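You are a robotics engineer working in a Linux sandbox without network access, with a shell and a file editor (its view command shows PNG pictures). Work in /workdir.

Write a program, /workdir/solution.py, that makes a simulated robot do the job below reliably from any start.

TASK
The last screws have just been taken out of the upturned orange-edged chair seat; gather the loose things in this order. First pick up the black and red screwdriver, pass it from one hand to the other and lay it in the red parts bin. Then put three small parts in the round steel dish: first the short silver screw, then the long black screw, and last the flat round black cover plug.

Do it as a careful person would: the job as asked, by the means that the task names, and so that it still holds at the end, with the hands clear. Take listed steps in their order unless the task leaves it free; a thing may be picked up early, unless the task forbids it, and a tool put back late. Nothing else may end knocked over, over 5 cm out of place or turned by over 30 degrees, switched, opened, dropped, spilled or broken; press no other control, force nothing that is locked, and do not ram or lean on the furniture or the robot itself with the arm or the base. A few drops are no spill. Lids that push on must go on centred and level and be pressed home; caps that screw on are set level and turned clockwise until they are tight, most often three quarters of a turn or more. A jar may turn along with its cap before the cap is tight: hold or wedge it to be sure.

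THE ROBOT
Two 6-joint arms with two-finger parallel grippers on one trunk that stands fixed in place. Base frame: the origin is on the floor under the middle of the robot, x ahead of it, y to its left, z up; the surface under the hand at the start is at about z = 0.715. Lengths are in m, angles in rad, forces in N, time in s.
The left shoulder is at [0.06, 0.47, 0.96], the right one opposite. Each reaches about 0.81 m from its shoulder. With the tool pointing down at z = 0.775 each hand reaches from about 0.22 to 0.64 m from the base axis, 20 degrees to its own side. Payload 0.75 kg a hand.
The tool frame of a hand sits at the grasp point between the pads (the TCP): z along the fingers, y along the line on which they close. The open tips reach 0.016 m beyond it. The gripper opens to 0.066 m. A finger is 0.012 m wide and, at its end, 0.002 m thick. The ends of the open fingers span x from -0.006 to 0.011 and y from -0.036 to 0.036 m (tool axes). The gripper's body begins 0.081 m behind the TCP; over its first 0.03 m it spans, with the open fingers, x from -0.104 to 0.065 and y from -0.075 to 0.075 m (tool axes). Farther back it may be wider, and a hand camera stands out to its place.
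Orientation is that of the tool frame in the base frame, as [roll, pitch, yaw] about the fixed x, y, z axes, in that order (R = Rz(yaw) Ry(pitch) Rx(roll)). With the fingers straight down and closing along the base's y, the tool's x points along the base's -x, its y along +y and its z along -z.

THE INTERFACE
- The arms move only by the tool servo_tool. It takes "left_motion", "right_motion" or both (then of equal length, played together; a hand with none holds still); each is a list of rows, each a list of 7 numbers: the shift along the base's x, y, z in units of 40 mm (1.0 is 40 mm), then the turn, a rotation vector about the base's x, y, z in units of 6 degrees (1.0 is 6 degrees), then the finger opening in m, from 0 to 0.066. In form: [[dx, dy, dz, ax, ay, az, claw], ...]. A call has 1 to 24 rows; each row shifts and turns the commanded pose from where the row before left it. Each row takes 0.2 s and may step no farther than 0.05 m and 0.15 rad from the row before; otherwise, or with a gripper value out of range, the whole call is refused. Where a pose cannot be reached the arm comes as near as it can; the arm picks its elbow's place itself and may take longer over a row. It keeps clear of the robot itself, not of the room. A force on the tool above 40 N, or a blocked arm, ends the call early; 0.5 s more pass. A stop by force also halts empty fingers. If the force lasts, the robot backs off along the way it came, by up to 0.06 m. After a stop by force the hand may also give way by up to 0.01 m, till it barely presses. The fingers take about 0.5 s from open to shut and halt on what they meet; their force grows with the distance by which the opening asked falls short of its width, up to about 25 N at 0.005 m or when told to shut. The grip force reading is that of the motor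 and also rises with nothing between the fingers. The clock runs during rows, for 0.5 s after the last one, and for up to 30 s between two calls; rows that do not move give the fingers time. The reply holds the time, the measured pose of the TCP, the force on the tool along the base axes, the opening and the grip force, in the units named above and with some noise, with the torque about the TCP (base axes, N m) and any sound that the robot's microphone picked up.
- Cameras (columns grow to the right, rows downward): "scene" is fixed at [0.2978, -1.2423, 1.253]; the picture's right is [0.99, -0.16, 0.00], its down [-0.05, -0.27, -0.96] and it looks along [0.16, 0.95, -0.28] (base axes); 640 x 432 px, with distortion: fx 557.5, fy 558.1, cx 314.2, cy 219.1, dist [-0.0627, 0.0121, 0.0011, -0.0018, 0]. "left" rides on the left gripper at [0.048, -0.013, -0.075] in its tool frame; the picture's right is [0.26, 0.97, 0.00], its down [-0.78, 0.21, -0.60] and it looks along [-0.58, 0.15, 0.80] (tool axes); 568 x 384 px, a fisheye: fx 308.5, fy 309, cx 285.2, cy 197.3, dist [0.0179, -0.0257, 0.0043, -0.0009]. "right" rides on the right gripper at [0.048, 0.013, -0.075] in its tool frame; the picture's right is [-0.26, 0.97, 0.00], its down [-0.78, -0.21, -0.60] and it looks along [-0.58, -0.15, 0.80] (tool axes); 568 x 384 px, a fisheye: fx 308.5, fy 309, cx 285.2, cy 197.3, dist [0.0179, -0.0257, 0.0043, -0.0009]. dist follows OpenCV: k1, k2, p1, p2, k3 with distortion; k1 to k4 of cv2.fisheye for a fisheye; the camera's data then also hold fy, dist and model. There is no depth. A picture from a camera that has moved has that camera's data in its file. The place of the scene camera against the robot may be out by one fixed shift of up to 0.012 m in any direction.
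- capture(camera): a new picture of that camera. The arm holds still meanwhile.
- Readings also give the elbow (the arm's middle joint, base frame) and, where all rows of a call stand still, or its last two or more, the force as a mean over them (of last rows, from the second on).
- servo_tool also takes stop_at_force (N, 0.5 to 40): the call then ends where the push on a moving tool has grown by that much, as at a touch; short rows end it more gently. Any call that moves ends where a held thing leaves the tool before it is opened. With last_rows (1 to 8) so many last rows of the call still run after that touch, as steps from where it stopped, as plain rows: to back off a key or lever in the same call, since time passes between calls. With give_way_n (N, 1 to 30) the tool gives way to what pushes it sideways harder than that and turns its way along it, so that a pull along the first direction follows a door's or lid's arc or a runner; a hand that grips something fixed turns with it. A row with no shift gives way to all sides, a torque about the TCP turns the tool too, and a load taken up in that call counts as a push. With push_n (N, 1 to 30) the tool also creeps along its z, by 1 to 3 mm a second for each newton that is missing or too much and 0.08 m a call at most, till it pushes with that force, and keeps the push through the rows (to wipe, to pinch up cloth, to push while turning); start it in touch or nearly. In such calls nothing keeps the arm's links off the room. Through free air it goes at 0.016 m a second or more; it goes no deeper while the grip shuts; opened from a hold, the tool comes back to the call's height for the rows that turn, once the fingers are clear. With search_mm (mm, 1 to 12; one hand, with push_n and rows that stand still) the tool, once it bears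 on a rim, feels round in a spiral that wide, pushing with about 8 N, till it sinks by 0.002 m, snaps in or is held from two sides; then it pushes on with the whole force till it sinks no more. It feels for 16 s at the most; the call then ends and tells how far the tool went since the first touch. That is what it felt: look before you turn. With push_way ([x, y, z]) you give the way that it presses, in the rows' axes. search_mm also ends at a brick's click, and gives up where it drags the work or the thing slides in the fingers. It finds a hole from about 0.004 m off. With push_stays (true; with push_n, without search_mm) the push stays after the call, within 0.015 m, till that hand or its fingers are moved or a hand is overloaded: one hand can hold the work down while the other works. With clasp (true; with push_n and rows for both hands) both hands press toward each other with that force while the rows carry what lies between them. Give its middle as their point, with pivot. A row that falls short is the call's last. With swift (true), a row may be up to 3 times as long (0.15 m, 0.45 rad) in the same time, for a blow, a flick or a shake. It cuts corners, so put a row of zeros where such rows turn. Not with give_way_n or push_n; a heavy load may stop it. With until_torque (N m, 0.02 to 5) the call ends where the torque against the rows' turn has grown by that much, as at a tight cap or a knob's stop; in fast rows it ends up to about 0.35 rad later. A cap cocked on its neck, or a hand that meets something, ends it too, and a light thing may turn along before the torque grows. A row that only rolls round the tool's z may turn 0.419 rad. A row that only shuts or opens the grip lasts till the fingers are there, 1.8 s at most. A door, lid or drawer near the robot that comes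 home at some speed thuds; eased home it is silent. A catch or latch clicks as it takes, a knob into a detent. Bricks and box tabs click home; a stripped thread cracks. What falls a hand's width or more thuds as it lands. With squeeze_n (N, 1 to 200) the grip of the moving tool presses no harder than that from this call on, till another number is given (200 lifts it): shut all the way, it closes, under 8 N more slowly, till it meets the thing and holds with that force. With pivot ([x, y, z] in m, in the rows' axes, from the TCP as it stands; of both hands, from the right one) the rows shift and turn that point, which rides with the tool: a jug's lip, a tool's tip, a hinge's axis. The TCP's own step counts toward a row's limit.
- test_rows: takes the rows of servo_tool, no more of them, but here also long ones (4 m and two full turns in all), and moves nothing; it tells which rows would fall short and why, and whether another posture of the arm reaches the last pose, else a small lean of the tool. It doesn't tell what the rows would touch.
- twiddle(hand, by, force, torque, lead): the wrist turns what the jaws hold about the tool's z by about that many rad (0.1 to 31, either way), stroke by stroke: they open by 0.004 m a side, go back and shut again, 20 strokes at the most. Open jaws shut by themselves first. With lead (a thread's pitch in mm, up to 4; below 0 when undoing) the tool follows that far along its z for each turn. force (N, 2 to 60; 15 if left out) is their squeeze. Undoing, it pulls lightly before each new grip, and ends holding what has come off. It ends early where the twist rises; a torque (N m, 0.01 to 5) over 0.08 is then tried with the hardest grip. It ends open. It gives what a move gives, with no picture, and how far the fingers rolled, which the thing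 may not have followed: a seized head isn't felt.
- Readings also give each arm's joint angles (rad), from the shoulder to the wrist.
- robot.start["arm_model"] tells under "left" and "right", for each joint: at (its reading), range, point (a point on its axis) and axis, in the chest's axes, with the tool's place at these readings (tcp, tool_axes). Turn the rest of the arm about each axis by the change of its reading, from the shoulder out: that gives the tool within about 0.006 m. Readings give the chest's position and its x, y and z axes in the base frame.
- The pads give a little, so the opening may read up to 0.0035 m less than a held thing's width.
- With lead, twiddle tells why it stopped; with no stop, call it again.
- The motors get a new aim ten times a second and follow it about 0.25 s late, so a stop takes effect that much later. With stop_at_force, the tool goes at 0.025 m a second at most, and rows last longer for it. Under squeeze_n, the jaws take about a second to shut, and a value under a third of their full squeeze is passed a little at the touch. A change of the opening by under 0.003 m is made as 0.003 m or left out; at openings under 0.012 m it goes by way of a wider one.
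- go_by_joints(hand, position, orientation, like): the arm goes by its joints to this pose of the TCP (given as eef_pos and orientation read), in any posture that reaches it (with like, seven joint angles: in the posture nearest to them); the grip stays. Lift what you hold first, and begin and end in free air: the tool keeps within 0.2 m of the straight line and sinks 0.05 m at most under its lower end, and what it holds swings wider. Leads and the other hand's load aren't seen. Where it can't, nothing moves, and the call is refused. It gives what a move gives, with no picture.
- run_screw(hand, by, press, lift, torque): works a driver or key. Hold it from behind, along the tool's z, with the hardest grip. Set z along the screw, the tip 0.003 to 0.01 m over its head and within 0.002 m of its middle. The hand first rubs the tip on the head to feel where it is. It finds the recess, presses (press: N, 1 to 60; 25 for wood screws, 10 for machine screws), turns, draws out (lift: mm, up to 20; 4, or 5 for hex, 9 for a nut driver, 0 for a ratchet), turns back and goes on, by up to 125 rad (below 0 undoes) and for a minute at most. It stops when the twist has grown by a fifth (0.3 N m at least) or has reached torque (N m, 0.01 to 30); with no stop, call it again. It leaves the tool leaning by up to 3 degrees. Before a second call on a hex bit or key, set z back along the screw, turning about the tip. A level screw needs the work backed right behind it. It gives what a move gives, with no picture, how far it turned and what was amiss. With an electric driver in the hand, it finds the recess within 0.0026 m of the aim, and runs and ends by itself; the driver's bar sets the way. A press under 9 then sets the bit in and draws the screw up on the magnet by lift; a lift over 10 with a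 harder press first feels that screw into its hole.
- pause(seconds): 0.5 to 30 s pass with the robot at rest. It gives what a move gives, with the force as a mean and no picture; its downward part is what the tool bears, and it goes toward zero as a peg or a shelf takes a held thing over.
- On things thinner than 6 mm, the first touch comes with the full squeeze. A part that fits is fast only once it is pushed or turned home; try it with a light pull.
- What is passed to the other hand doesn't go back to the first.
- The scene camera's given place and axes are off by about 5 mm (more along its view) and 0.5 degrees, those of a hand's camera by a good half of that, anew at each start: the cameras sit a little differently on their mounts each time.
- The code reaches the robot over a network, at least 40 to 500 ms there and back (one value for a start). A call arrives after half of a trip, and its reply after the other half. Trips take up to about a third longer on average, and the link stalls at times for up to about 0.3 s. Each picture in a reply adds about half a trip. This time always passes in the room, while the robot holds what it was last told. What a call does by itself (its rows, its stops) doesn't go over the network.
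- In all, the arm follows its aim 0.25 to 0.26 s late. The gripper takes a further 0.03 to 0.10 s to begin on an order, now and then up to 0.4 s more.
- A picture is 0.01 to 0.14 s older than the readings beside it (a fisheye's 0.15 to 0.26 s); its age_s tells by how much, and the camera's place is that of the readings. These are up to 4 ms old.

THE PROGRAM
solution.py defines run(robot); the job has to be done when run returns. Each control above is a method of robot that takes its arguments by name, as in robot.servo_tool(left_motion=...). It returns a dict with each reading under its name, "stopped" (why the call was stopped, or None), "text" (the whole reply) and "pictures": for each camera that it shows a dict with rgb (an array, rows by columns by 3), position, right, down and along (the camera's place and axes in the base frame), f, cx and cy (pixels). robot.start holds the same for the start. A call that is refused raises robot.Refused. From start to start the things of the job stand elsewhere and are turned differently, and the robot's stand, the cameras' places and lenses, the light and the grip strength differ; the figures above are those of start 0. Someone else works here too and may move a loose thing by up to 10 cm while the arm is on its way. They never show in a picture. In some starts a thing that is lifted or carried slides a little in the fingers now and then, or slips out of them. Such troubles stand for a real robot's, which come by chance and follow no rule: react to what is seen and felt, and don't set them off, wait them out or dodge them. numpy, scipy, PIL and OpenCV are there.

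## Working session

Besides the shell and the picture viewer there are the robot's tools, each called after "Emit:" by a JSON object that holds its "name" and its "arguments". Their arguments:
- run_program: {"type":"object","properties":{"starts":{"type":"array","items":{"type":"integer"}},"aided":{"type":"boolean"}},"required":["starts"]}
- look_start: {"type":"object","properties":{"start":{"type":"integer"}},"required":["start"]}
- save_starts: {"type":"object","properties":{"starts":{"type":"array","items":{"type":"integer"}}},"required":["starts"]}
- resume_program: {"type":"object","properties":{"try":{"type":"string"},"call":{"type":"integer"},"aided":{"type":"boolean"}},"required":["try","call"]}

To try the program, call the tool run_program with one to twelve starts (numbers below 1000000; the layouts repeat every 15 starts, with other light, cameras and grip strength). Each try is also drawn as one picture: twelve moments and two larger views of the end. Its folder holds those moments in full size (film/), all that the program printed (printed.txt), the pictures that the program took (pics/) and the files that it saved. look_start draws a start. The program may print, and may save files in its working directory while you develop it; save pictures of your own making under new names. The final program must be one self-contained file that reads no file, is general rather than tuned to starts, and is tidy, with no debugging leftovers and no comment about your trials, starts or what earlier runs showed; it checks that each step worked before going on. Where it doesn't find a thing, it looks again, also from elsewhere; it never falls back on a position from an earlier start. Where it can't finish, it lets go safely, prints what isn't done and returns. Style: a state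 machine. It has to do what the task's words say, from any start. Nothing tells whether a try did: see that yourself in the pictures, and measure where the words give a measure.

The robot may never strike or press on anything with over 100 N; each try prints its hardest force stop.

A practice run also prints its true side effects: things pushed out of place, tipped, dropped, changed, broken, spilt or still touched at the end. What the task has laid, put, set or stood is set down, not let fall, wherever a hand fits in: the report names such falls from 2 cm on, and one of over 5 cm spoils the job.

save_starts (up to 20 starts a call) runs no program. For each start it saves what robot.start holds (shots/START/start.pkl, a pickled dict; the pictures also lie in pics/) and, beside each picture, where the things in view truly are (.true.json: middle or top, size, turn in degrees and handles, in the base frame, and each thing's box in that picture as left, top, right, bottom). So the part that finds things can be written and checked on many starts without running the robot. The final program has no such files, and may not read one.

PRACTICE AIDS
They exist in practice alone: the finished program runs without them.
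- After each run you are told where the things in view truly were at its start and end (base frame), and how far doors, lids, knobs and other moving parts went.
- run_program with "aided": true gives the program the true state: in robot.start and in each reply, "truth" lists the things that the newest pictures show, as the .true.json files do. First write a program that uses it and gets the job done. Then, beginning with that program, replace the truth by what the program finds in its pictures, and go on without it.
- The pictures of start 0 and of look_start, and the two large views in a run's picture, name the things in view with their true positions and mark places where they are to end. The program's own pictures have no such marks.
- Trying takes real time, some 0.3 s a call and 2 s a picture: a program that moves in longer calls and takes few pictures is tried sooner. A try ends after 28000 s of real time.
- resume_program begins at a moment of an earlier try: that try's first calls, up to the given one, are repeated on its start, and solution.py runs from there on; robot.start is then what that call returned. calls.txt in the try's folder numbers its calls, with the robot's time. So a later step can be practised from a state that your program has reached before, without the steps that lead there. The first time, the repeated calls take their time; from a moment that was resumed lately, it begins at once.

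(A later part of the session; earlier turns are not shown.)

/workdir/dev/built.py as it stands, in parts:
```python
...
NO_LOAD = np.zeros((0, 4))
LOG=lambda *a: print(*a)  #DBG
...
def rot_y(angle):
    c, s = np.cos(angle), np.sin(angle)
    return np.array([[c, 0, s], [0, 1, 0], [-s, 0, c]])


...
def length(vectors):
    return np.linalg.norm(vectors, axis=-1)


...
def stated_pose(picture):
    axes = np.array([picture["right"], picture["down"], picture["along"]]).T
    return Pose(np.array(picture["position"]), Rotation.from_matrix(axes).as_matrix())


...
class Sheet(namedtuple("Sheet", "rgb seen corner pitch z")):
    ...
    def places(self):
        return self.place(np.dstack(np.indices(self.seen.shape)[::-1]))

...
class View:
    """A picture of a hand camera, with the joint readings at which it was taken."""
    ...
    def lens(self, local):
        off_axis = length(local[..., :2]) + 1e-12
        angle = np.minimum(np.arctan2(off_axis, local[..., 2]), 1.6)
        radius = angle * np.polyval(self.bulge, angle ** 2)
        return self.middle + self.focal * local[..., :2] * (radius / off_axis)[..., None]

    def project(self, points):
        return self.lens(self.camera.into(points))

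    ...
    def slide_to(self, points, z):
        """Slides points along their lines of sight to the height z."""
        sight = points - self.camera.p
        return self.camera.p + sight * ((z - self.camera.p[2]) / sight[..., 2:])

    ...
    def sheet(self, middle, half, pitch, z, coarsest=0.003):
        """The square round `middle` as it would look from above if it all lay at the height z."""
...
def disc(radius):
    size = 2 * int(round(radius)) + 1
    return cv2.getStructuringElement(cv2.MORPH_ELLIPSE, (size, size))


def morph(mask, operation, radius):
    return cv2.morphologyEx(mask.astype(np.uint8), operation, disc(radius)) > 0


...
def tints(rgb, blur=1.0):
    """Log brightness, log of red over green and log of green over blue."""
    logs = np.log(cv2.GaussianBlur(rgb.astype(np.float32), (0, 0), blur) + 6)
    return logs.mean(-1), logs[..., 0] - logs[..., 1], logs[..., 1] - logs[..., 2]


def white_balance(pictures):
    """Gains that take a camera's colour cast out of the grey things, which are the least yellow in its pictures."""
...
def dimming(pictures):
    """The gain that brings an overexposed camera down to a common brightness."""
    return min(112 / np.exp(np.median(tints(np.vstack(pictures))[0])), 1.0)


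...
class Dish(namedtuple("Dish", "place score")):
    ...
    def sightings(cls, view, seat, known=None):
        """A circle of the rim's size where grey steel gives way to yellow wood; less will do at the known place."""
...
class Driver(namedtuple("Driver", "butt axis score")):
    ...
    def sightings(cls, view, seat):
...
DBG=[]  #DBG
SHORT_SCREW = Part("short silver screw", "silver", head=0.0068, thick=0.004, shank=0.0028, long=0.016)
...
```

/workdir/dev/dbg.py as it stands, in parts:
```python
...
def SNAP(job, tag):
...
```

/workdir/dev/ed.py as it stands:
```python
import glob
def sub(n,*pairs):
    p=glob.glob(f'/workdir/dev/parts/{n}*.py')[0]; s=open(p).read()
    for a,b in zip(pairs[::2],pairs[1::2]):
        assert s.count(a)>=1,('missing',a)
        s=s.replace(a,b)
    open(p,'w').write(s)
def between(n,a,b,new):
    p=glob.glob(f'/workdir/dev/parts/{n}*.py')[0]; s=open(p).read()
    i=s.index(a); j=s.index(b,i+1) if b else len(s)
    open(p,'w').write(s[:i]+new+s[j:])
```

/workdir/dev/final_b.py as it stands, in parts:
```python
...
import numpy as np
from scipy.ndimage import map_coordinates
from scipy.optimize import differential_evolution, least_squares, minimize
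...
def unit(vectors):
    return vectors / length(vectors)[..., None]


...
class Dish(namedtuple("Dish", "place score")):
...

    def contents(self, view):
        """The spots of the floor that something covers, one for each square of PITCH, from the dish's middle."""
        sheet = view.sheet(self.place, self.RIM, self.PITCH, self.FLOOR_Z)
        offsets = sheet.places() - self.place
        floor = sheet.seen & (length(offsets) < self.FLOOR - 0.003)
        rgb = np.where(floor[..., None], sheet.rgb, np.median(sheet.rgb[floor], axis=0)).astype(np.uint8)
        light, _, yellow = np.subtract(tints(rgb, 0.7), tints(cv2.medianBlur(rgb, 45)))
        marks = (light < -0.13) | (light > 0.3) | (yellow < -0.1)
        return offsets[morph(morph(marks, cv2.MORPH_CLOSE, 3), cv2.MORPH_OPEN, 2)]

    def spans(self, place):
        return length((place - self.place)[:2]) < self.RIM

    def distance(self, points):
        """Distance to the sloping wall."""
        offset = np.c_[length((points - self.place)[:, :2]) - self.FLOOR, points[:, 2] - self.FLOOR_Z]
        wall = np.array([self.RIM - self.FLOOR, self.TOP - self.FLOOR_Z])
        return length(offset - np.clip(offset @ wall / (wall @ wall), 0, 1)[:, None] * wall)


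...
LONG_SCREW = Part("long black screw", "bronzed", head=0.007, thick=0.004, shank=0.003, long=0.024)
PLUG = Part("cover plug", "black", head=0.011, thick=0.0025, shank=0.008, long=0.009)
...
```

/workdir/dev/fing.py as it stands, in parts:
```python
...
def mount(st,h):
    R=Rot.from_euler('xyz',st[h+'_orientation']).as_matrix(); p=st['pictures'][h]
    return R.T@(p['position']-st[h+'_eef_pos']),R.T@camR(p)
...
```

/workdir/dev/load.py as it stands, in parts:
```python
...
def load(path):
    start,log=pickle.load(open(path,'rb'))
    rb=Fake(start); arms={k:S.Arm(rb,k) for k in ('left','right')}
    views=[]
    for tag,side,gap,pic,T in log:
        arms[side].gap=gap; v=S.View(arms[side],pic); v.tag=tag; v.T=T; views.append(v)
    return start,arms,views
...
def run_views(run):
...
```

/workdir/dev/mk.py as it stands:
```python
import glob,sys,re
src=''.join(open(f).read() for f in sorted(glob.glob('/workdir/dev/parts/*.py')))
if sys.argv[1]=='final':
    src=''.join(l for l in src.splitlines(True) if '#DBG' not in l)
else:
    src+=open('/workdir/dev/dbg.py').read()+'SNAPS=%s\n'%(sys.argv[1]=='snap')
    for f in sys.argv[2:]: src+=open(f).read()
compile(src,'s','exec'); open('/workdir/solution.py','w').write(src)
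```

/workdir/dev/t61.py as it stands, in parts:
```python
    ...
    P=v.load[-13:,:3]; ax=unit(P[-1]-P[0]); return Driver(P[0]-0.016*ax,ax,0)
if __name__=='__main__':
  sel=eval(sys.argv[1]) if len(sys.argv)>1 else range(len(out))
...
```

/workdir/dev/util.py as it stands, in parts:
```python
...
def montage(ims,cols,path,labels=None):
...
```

View /workdir/dev/m.png

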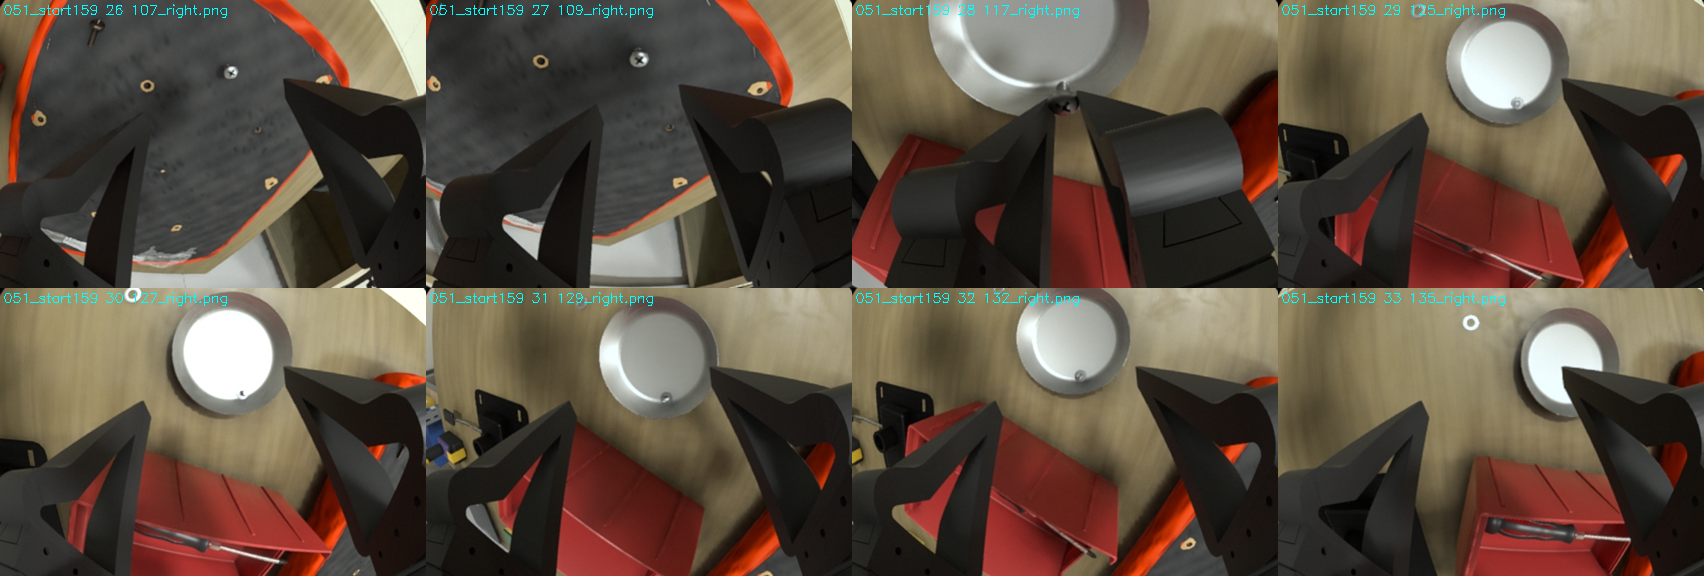

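```bash
cd /workdir/dev && sed -n '1,/def clear/p' parts/20_view.py | grep -v '^$' | head -135; sed -n '/def sheet/,$p' parts/20_view.py | head -20; grep -l "contents(" t*.py; cat ../runs/051_start159/pics/125_right.json | tr -d ' \n' | cut -c1-500
```

```text
# ---------------------------------------------------------------- pictures
def finger_points(points, side, gap):
    """Points of a finger (x, depth from the plane of its tip, z) in the tool frame."""
    return (np.asarray(points) + [0, gap / 2, 0]) * [1, side, 1]
class Sheet(namedtuple("Sheet", "rgb seen corner pitch z")):
    """A picture redrawn on a level plane, with columns along x and rows along y."""
    def place(self, pixels):
        return at_height(self.corner + np.asarray(pixels) * self.pitch, self.z)
    def places(self):
        return self.place(np.dstack(np.indices(self.seen.shape)[::-1]))
    def pixel(self, places):
        return (np.asarray(places)[..., :2] - self.corner) / self.pitch
    def inside(self, outline):
        mask = np.zeros(self.seen.shape, np.uint8)
        return cv2.fillPoly(mask, [np.round(self.pixel(outline)).astype(np.int32)], 1) > 0
class View:
    """A picture of a hand camera, with the joint readings at which it was taken."""
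    FINGER_SECTIONS = [(0.0157, -0.002, 0.008, 0.0, 0.0025), (-0.007, -0.0103, 0.0126, 0.002, 0.012),
                       (-0.03, -0.0186, 0.0172, 0.0045, 0.022), (-0.042, -0.023, 0.02, 0.0057, 0.03),
                       (-0.05, -0.026, 0.03, 0.006, 0.04), (-0.058, -0.029, 0.034, 0.006, 0.04),
                       (-0.068, -0.028, 0.031, 0.006, 0.045), (-0.09, -0.02, 0.02, 0.006, 0.045)]
    load=()  #DBG
    def __init__(self, arm, picture):
        self.arm, self.gap, self.load, self.rgb = arm, arm.gap, arm.load, recoloured(picture["rgb"], arm.gains)
        self.focal = np.array([picture["f"], picture["fy"]])
        self.middle = np.array([picture["cx"], picture["cy"]])
        self.bulge = np.r_[np.asarray(picture["dist"])[3::-1], 1.0]
        self.joints = arm.inverse(stated_pose(picture).then(arm.stated_mount.inverse()))
        self.nudge = np.zeros(6)
        self.patterns = {}
        self.refresh()
    def camera_at(self, error, nudge):
        mount = self.arm.mount.nudged(np.r_[0, 0, 0, error[10:]])
        return self.arm.true_pose(self.joints, error).nudged(nudge).then(mount)
    def refresh(self):
        self.camera = self.camera_at(self.arm.error, self.nudge)
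    def lens(self, local):
        off_axis = length(local[..., :2]) + 1e-12
        angle = np.minimum(np.arctan2(off_axis, local[..., 2]), 1.6)
        radius = angle * np.polyval(self.bulge, angle ** 2)
        return self.middle + self.focal * local[..., :2] * (radius / off_axis)[..., None]
    def project(self, points):
        return self.lens(self.camera.into(points))
    def rays(self, pixels):
        flat = (pixels - self.middle) / self.focal
        radius = angle = length(flat)[..., None] + 1e-12
        for _ in range(8):
            angle = radius / np.polyval(self.bulge, angle ** 2)
        return np.concatenate([flat / radius * np.sin(angle), np.cos(angle)], axis=-1) @ self.camera.R.T
    def slide_to(self, points, z):
        """Slides points along their lines of sight to the height z."""
        sight = points - self.camera.p
        return self.camera.p + sight * ((z - self.camera.p[2]) / sight[..., 2:])
    def target(self, z):
        """The middle of what this view shows well of a level plane."""
        return at_height(self.camera.p + 0.8 * (self.camera.p[2] - z) * self.camera.R[:, 2], z)
    def paint_hull(self, mask, local, value):
        hull = cv2.convexHull(np.round(self.lens(local)).astype(np.int32))
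        cv2.fillConvexPoly(mask, hull, value)
    def clear(self, of_load=True):
    def sheet(self, middle, half, pitch, z, coarsest=0.003):
        """The square round `middle` as it would look from above if it all lay at the height z."""
        corner = np.asarray(middle[:2]) - half
        steps = np.arange(int(2 * half / pitch) + 1, dtype=np.float32) * pitch
        local = self.camera.into(at_height(corner + np.dstack(np.meshgrid(steps, steps)), z))
        pixels = self.lens(local).astype(np.float32)
        grain = (local ** 2).sum(-1) / max(self.camera.p[2] - z, 1e-3) / self.focal[0]
        seen = (cv2.remap(self.clear(), pixels, None, cv2.INTER_NEAREST) > 0) & (grain < coarsest)
        smooth = cv2.GaussianBlur(self.rgb, (0, 0), max(0.4 * pitch / grain.min(), 0.3))
        rgb = cv2.remap(smooth, pixels, None, cv2.INTER_CUBIC, borderMode=cv2.BORDER_REPLICATE)
        return Sheet(rgb, seen, corner, pitch, z)


def sample(image, pixels):
    return map_coordinates(image, [pixels[..., 1], pixels[..., 0]], order=1, mode="nearest")


def disc(radius):
    size = 2 * int(round(radius)) + 1
    return cv2.getStructuringElement(cv2.MORPH_ELLIPSE, (size, size))
t22.py
t43.py
t52.py
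{"position":[0.3978,-0.3359,0.9651],"right":[-0.0986,0.994,-0.0487],"down":[0.9232,0.1096,0.3685],"along":[0.3716,-0.0087,-0.9283],"f":308.5,"cx":285.2,"cy":197.3,"fy":309.0,"dist":[0.0179,-0.0257,0.0043,-0.0009],"model":"fisheye","age_s":0.212}
```

```bash
cd /workdir/dev && export OMP_NUM_THREADS=1 && sed -n '/def clear/,/def sheet/p' parts/20_view.py | head -22 && cat > t62.py <<'E'
from load import *
from built import *
import built,os,json
from PIL import Image
built.LOG=lambda *a:0
class Any:
    def surface(s,view,sheet,m): return np.ones(sheet.seen.shape,bool)
arms,_,_=run_views('050_start118'); arm=arms['right']; arm.robot=None; arm.gap=0.066; arm.load=NO_LOAD
out=[]
for d in sorted(glob.glob('/workdir/runs/0[345]*_start*')):
    run=d.split('/')[-1]
    if int(run[:3]) not in (31,32,39,40,41,42,48,50,51): continue
    fs=sorted(glob.glob(d+'/pics/*right.png'))[1:]
    P=[np.array(Image.open(f).convert('RGB')) for f in fs]
    arm.gains=white_balance(P[:6])*dimming(P[:6])
    for k,(f,rgb) in enumerate(zip(fs,P)):
        pic=json.load(open(f[:-3]+'json')); pic['rgb']=rgb
        if not (k in(0,4,5) or (k>9 and 0.91<pic['position'][2]<0.99)): continue
        v=View(arm,pic); v.camera=stated_pose(pic)
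        ds=Dish.sightings(v,Any())
        if ds and (k<6 or abs(length(ds[0].place-v.camera.p)-0.25)<0.02 and length(v.project(ds[0].place)-v.lens(arm.mount.R.T@rot_y(-0.3)[:,2]))<60):
            out.append((run,k,v,ds[0]))
pickle.dump(out,open('dishviews.pkl','wb')); print(len(out),sum(o[1]<6 for o in out),[i for i,o in enumerate(out) if o[0]=='051_start159'])
E
time python t62.py
```

```text
    def clear(self, of_load=True):
        """Mask of the pixels that the hand's own fingers and their load leave free."""
        mask = np.ones(self.rgb.shape[:2], np.uint8)
        rings = np.array([[(x, y, z) for x in (x0, x1) for y in np.linspace(y0, y1, 4)]
                          for z, x0, x1, y0, y1 in self.FINGER_SECTIONS])
        for side, k in itertools.product((-1, 1), range(len(rings) - 1)):
            piece = finger_points(rings[k:k + 2].reshape(-1, 3), side, self.gap)
            self.paint_hull(mask, self.arm.mount.into(piece), 0)
        corners = 0.8 * np.array(list(itertools.product((-1, 1), repeat=3)))
        for k in range(len(self.load) if of_load else 0):
            piece = np.vstack([ball[:3] + ball[3] * corners for ball in self.load[k:k + 2]])
            self.paint_hull(mask, self.arm.mount.into(piece), 0)
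        return cv2.erode(mask, np.ones((7, 7)), borderValue=0)

    def sheet(self, middle, half, pitch, z, coarsest=0.003):
488 226 [428, 429, 430, 431, 432, 433, 434, 435, 436, 437, 438, 439, 440, 441, 442, 443, 444, 445, 446]
real	1m50.290s
user	1m49.068s
sys	0m2.281s
```

```bash
cd /workdir/dev && export OMP_NUM_THREADS=1 && cat > t63.py <<'E'
from load import *
from built import *
import built
from scipy.ndimage import rotate
built.LOG=lambda *a:0
D=pickle.load(open('dishviews.pkl','rb'))
def marks_of(self,view,R=0.052,th=0.12,old=False):
    sheet = view.sheet(self.place, self.RIM, self.PITCH, self.FLOOR_Z)
    offsets = sheet.places() - self.place
    floor = sheet.seen & (length(offsets) < self.FLOOR - 0.003)
    rgb = np.where(floor[..., None], sheet.rgb, np.median(sheet.rgb[floor], axis=0)).astype(np.uint8)
    light, _, yellow = np.subtract(tints(rgb, 0.7), tints(cv2.medianBlur(rgb, 45)))
    marks = (light < -0.13) | (light > 0.3) | (yellow < -0.1)
    if not old:
        inside=sheet.seen & (length((view.slide_to(sheet.places(),self.TOP)-self.place)[...,:2])<self.RIM-0.003)&(length(offsets)<R)
        light=tints(sheet.rgb,0.7)[0]
        beside=np.array([rotate(light,a,reshape=False,order=1,mode='nearest') for a in (-20,20)])
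        marks|=inside&((light<cv2.erode(beside.min(0),disc(1))-th)|(light>cv2.dilate(beside.max(0),disc(1))+0.3))
    return sheet,offsets,morph(morph(marks, cv2.MORPH_CLOSE, 3), cv2.MORPH_OPEN, 2)
def show(ids,**kw):
    ims=[];lab=[]
    for i in ids:
        run,k,v,d=D[i]; s,o,m=marks_of(d,v,**kw); im=s.rgb.copy(); cv2.drawContours(im,cv2.findContours(m.astype(np.uint8),0,1)[0],-1,(255,0,0),1)
        ims.append(im); lab.append('%d %d/%d'%(i,marks_of(d,v,old=True)[2].sum(),m.sum()))
    montage(ims,12,'m.png',lab)
if __name__=='__main__':
  old=np.array([marks_of(d,v,old=True)[2].sum() for _,k,v,d in D]); E=np.array([o[1]<6 and length(o[3].place-o[2].camera.p)<0.42 for o in D])
  print('need',0.3*SHORT_SCREW.area*1e6,'empty',E.sum(),'old fp',(old[E]>43).sum(),old[431:447])
  for th in (0.06,0.09,0.12):
    new=np.array([marks_of(d,v,th=th)[2].sum() for _,k,v,d in D]); print(th,'fp',(new[E]>43).sum(),new[431:447])
    if th==0.09:
        F=np.array([o[1]>6 and o[0]!='051_start159' for o in D]); show(list(range(431,443))+list(np.argsort(-(new-old)*F)[:24])+list(np.argsort(-(new-old)*E)[:12]),th=th)
E
python t63.py
```

```text
need 43.58017329059761 empty 160 old fp 60 [ 0  0 35 34  0 48 35 48 58 17  0 17 45  0 33 55]
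0.06 fp 72 [117  36 164 176  60 195 155 181 134 134  42 174 162  59 166 200]
0.09 fp 66 [ 95  28 106 156  49 170 117 158 103 109  30 166 115  38 157 186]
0.12 fp 65 [ 83  26  75 140  28 163 101  90  73  98  26 137 105  32 130 160]
```

View /workdir/dev/m.png

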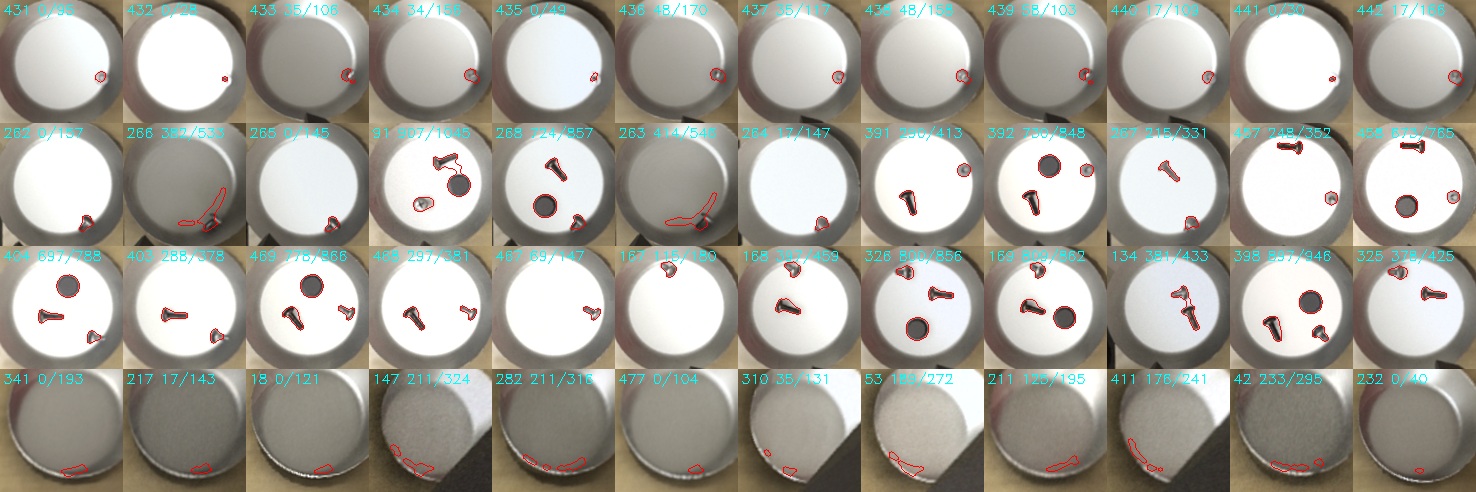

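```bash
cd /workdir/dev && export OMP_NUM_THREADS=1 && python - <<'E'
from ed import *
between('40','    def contents(self, view):','    def spans(self, place):','''    def contents(self, view):
        """The spots that something covers, one for each square of PITCH, from the dish's middle."""
        sheet = view.sheet(self.place, self.RIM, self.PITCH, self.FLOOR_Z)
        offsets = sheet.places() - self.place
        in_mouth = length((view.slide_to(sheet.places(), self.TOP) - self.place)[..., :2]) < self.RIM - 0.005
        inside = sheet.seen & in_mouth & (length(offsets) < self.FLOOR + 0.007)
        middle = inside & (length(offsets) < self.FLOOR - 0.009)
        rgb = np.where(middle[..., None], sheet.rgb, np.median(sheet.rgb[middle], axis=0)).astype(np.uint8)
        light, _, yellow = np.subtract(tints(rgb, 0.7), tints(cv2.medianBlur(rgb, 45)))
        marks = (light < -0.13) | (light > 0.3) | (yellow < -0.1)
        # Near the wall a part stands out only from what lies to either side of it along the wall.
        light = tints(sheet.rgb, 0.7)[0]
        beside = np.array([rotate(light, angle, reshape=False, order=1, mode="nearest") for angle in (-20, 20)])
        darkest, lightest = cv2.erode(beside.min(0), disc(1)), cv2.dilate(beside.max(0), disc(1))
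        marks |= inside & (length(offsets) > self.FLOOR - 0.015) & ((light < darkest - 0.09) | (light > lightest + 0.3))
        DBG.append((sheet.rgb,morph(morph(marks, cv2.MORPH_CLOSE, 3), cv2.MORPH_OPEN, 2)))  #DBG
        return offsets[morph(morph(marks, cv2.MORPH_CLOSE, 3), cv2.MORPH_OPEN, 2)]

''')
sub('00','from scipy.ndimage import map_coordinates','from scipy.ndimage import map_coordinates, rotate')
E
cat > t64.py <<'E'
from t63 import *
old=np.array([marks_of(d,v,old=True)[2].sum() for _,k,v,d in D]); C=[d.contents(v) for _,k,v,d in D]; M=built.DBG[-len(D):]; new=np.array([len(c) for c in C])
tilt=np.array([np.arccos(unit(v.camera.p-d.place)[2]) for _,k,v,d in D]); K=np.array([o[1] for o in D])
E=(K<6)&(tilt<0.55); print('empty',E.sum(),'fp old',(old[E]>43).sum(),'new',(new[E]>43).sum(),'159:',new[431:447])
# replay of the check over each run's views
bad=[];low=[]
for run in sorted({o[0] for o in D}):
    ids=[i for i,o in enumerate(D) if o[0]==run and o[1]>6]; prev=np.zeros((0,3)); todo=[SHORT_SCREW,LONG_SCREW,PLUG]; log=[]
    for i in ids:
        if not todo: log.append('x'); continue
        n=(cdist(C[i],prev).min(1,initial=1)>0.004).sum(); r=n*1e-6/(0.3*todo[0].area); log.append((i,round(float(r),1)))
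        if r>1: prev=C[i]; todo.pop(0); low.append((r,i))
    if len(ids)!=3 or todo: print(run,log[:8]); bad+=ids[:7]
low.sort(); print([(round(float(r),1),i) for r,i in low[:8]])
ims=[];lab=[]
for i in (bad+[i for r,i in low[:6]]+list(np.argsort(-new*E)[:6]))[-72:]:
    im=M[i][0].copy(); cv2.drawContours(im,cv2.findContours(M[i][1].astype(np.uint8),0,1)[0],-1,(255,0,0),1); ims.append(im); lab.append('%d %d/%d'%(i,old[i],new[i]))
montage(ims,12,'m.png',lab)
E
python t64.py
```

```text
empty 147 fp old 49 new 27 159: [ 95  28  99 155  49 170 117 158 103 109  30 166 115  38 157 186]
032_start73 [(94, 0.0)]
039_start73 [(138, 0.7), (139, 2.5), (140, 0.0)]
040_start73 [(190, 6.2), (191, 8.4)]
040_start87 [(200, 4.0), (201, 0.0), (202, 0.0), (203, 3.9), (204, 5.0)]
040_start88 [(208, 4.0), (209, 5.1)]
040_start90 [(219, 4.4), (220, 0.0), (221, 0.0), (222, 0.1), (223, 4.6), (224, 4.0)]
041_start106 [(262, 3.6), (263, 0.9), (264, 0.0), (265, 0.0), (266, 2.6), (267, 1.7), 'x']
048_start115 [(330, 6.5), (331, 4.3), (332, 0.1), (333, 3.7)]
051_start159 [(431, 2.2), (432, 0.0), (433, 0.1), (434, 0.2), (435, 0.0), (436, 0.4), (437, 0.0), (438, 0.3)]
[(1.7, 272), (1.7, 267), (2.2, 431), (2.5, 139), (2.6, 266), (2.9, 228), (3.1, 479), (3.2, 373)]
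```

View /workdir/dev/m.png

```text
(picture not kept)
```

```bash
cd /workdir/dev && export OMP_NUM_THREADS=1 && python - <<'E'
from ed import *
sub('40','''        DBG.append((sheet.rgb,morph(morph(marks, cv2.MORPH_CLOSE, 3), cv2.MORPH_OPEN, 2)))  #DBG
''','''        # Shade and sheen are soft, whereas a part has sharp edges.
        marks &= morph(marks & (np.abs(light - cv2.GaussianBlur(light, (0, 0), 2)) > SHARP), cv2.MORPH_DILATE, 3)
        DBG.append((sheet.rgb,morph(morph(marks, cv2.MORPH_CLOSE, 3), cv2.MORPH_OPEN, 2)))  #DBG
''')
E
cat > t65.py <<'E'
from t63 import *
tilt=np.array([np.arccos(unit(v.camera.p-d.place)[2]) for _,k,v,d in D]); K=np.array([o[1] for o in D])
O=[marks_of(d,v,old=True) for _,k,v,d in D]; old=np.array([o[2].sum() for o in O])
fing=np.array([((s.rgb.max(-1)<70)&(length(o)<0.052)).sum()>15 for s,o,m in O]); E=(K<6)&(tilt<0.55)&~fing
print('empty',E.sum(),'old fp',(old[E]>43).sum())
for built.SHARP in (0,0.02,0.03,0.04,0.05,0.07):
    C=[d.contents(v) for _,k,v,d in D]; new=np.array([len(c) for c in C]); yes=[];no=[]
    for run in sorted({o[0] for o in D}):
        ids=[i for i,o in enumerate(D) if o[0]==run and o[1]>6]; prev=np.zeros((0,3)); todo=[SHORT_SCREW,LONG_SCREW,PLUG]
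        for i in ids:
            if not todo: break
            r=round(float((cdist(C[i],prev).min(1,initial=1)>0.004).sum()*1e-6/(0.3*todo[0].area)),1)
            if r>1: prev=C[i]; todo.pop(0); yes.append((r,i))
            else: no.append((r,i))
    print(built.SHARP,'fp',[(int(i),int(new[i])) for i in np.where(E&(new>43))[0]][:8],len(yes),sorted(yes)[:5],sorted(no)[-3:],'159',new[431:437])
E
python t65.py
```

```text
empty 89 old fp 30
0 fp [(19, 191), (83, 187), (102, 115), (233, 85), (255, 168), (336, 105), (360, 146), (365, 68)] 234 [(1.7, 267), (1.7, 272), (2.2, 431), (2.5, 139), (2.6, 266)] [(0.5, 446), (0.7, 138), (0.9, 263)] 159 [ 95  28  99 155  49 170]
0.02 fp [] 234 [(1.7, 272), (2.2, 431), (2.5, 139), (2.9, 228), (3.1, 479)] [(0.4, 436), (0.5, 446), (0.7, 138)] 159 [ 95  28  99 155  49 170]
0.03 fp [] 234 [(1.7, 272), (2.2, 431), (2.5, 139), (2.9, 228), (3.1, 479)] [(0.4, 436), (0.5, 446), (0.7, 138)] 159 [ 95  28  99 155  49 170]
0.04 fp [] 234 [(1.7, 272), (2.1, 431), (2.5, 139), (2.9, 228), (3.1, 479)] [(0.4, 436), (0.5, 446), (0.7, 138)] 159 [ 90  28  99 148  49 170]
0.05 fp [] 234 [(1.5, 272), (2.1, 431), (2.4, 139), (2.9, 228), (3.1, 63)] [(0.3, 442), (0.5, 446), (0.7, 138)] 159 [ 90  28  99 146  49 168]
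0.07 fp [] 233 [(2.0, 431), (2.4, 139), (2.9, 228), (3.0, 363), (3.1, 63)] [(0.3, 446), (0.6, 272), (0.7, 138)] 159 [ 87  28  79 137  49 163]
```

```bash
cd /workdir/dev && python - <<'E'
from ed import *
sub('40','> SHARP)','> 0.035)')
E
python mk.py final && cp ../solution.py final_c.py && md5sum ../solution.py && diff final_b.py ../solution.py; awk 'length>120' ../solution.py | wc -l; grep -c "DBG\|LOG(\|SNAP\|SHARP\|open(" ../solution.py; cd .. && python -c "import solution"; rm -rf __pycache__
```

```text
fada4b15481c73b3ba37d877346db8ac  ../solution.py
14c14
< from scipy.ndimage import map_coordinates
---
> from scipy.ndimage import map_coordinates, rotate
695c695
<         """The spots of the floor that something covers, one for each square of PITCH, from the dish's middle."""
---
>         """The spots that something covers, one for each square of PITCH, from the dish's middle."""
698,699c698,701
<         floor = sheet.seen & (length(offsets) < self.FLOOR - 0.003)
<         rgb = np.where(floor[..., None], sheet.rgb, np.median(sheet.rgb[floor], axis=0)).astype(np.uint8)
---
>         in_mouth = length((view.slide_to(sheet.places(), self.TOP) - self.place)[..., :2]) < self.RIM - 0.005
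>         inside = sheet.seen & in_mouth & (length(offsets) < self.FLOOR + 0.007)
>         middle = inside & (length(offsets) < self.FLOOR - 0.009)
>         rgb = np.where(middle[..., None], sheet.rgb, np.median(sheet.rgb[middle], axis=0)).astype(np.uint8)
701a704,710
>         # Near the wall a part stands out only from what lies to either side of it along the wall.
>         light = tints(sheet.rgb, 0.7)[0]
>         beside = np.array([rotate(light, angle, reshape=False, order=1, mode="nearest") for angle in (-20, 20)])
>         darkest, lightest = cv2.erode(beside.min(0), disc(1)), cv2.dilate(beside.max(0), disc(1))
>         marks |= inside & (length(offsets) > self.FLOOR - 0.015) & ((light < darkest - 0.09) | (light > lightest + 0.3))
>         # Shade and sheen are soft, whereas a part has sharp edges.
>         marks &= morph(marks & (np.abs(light - cv2.GaussianBlur(light, (0, 0), 2)) > 0.035), cv2.MORPH_DILATE, 3)
0
0
```

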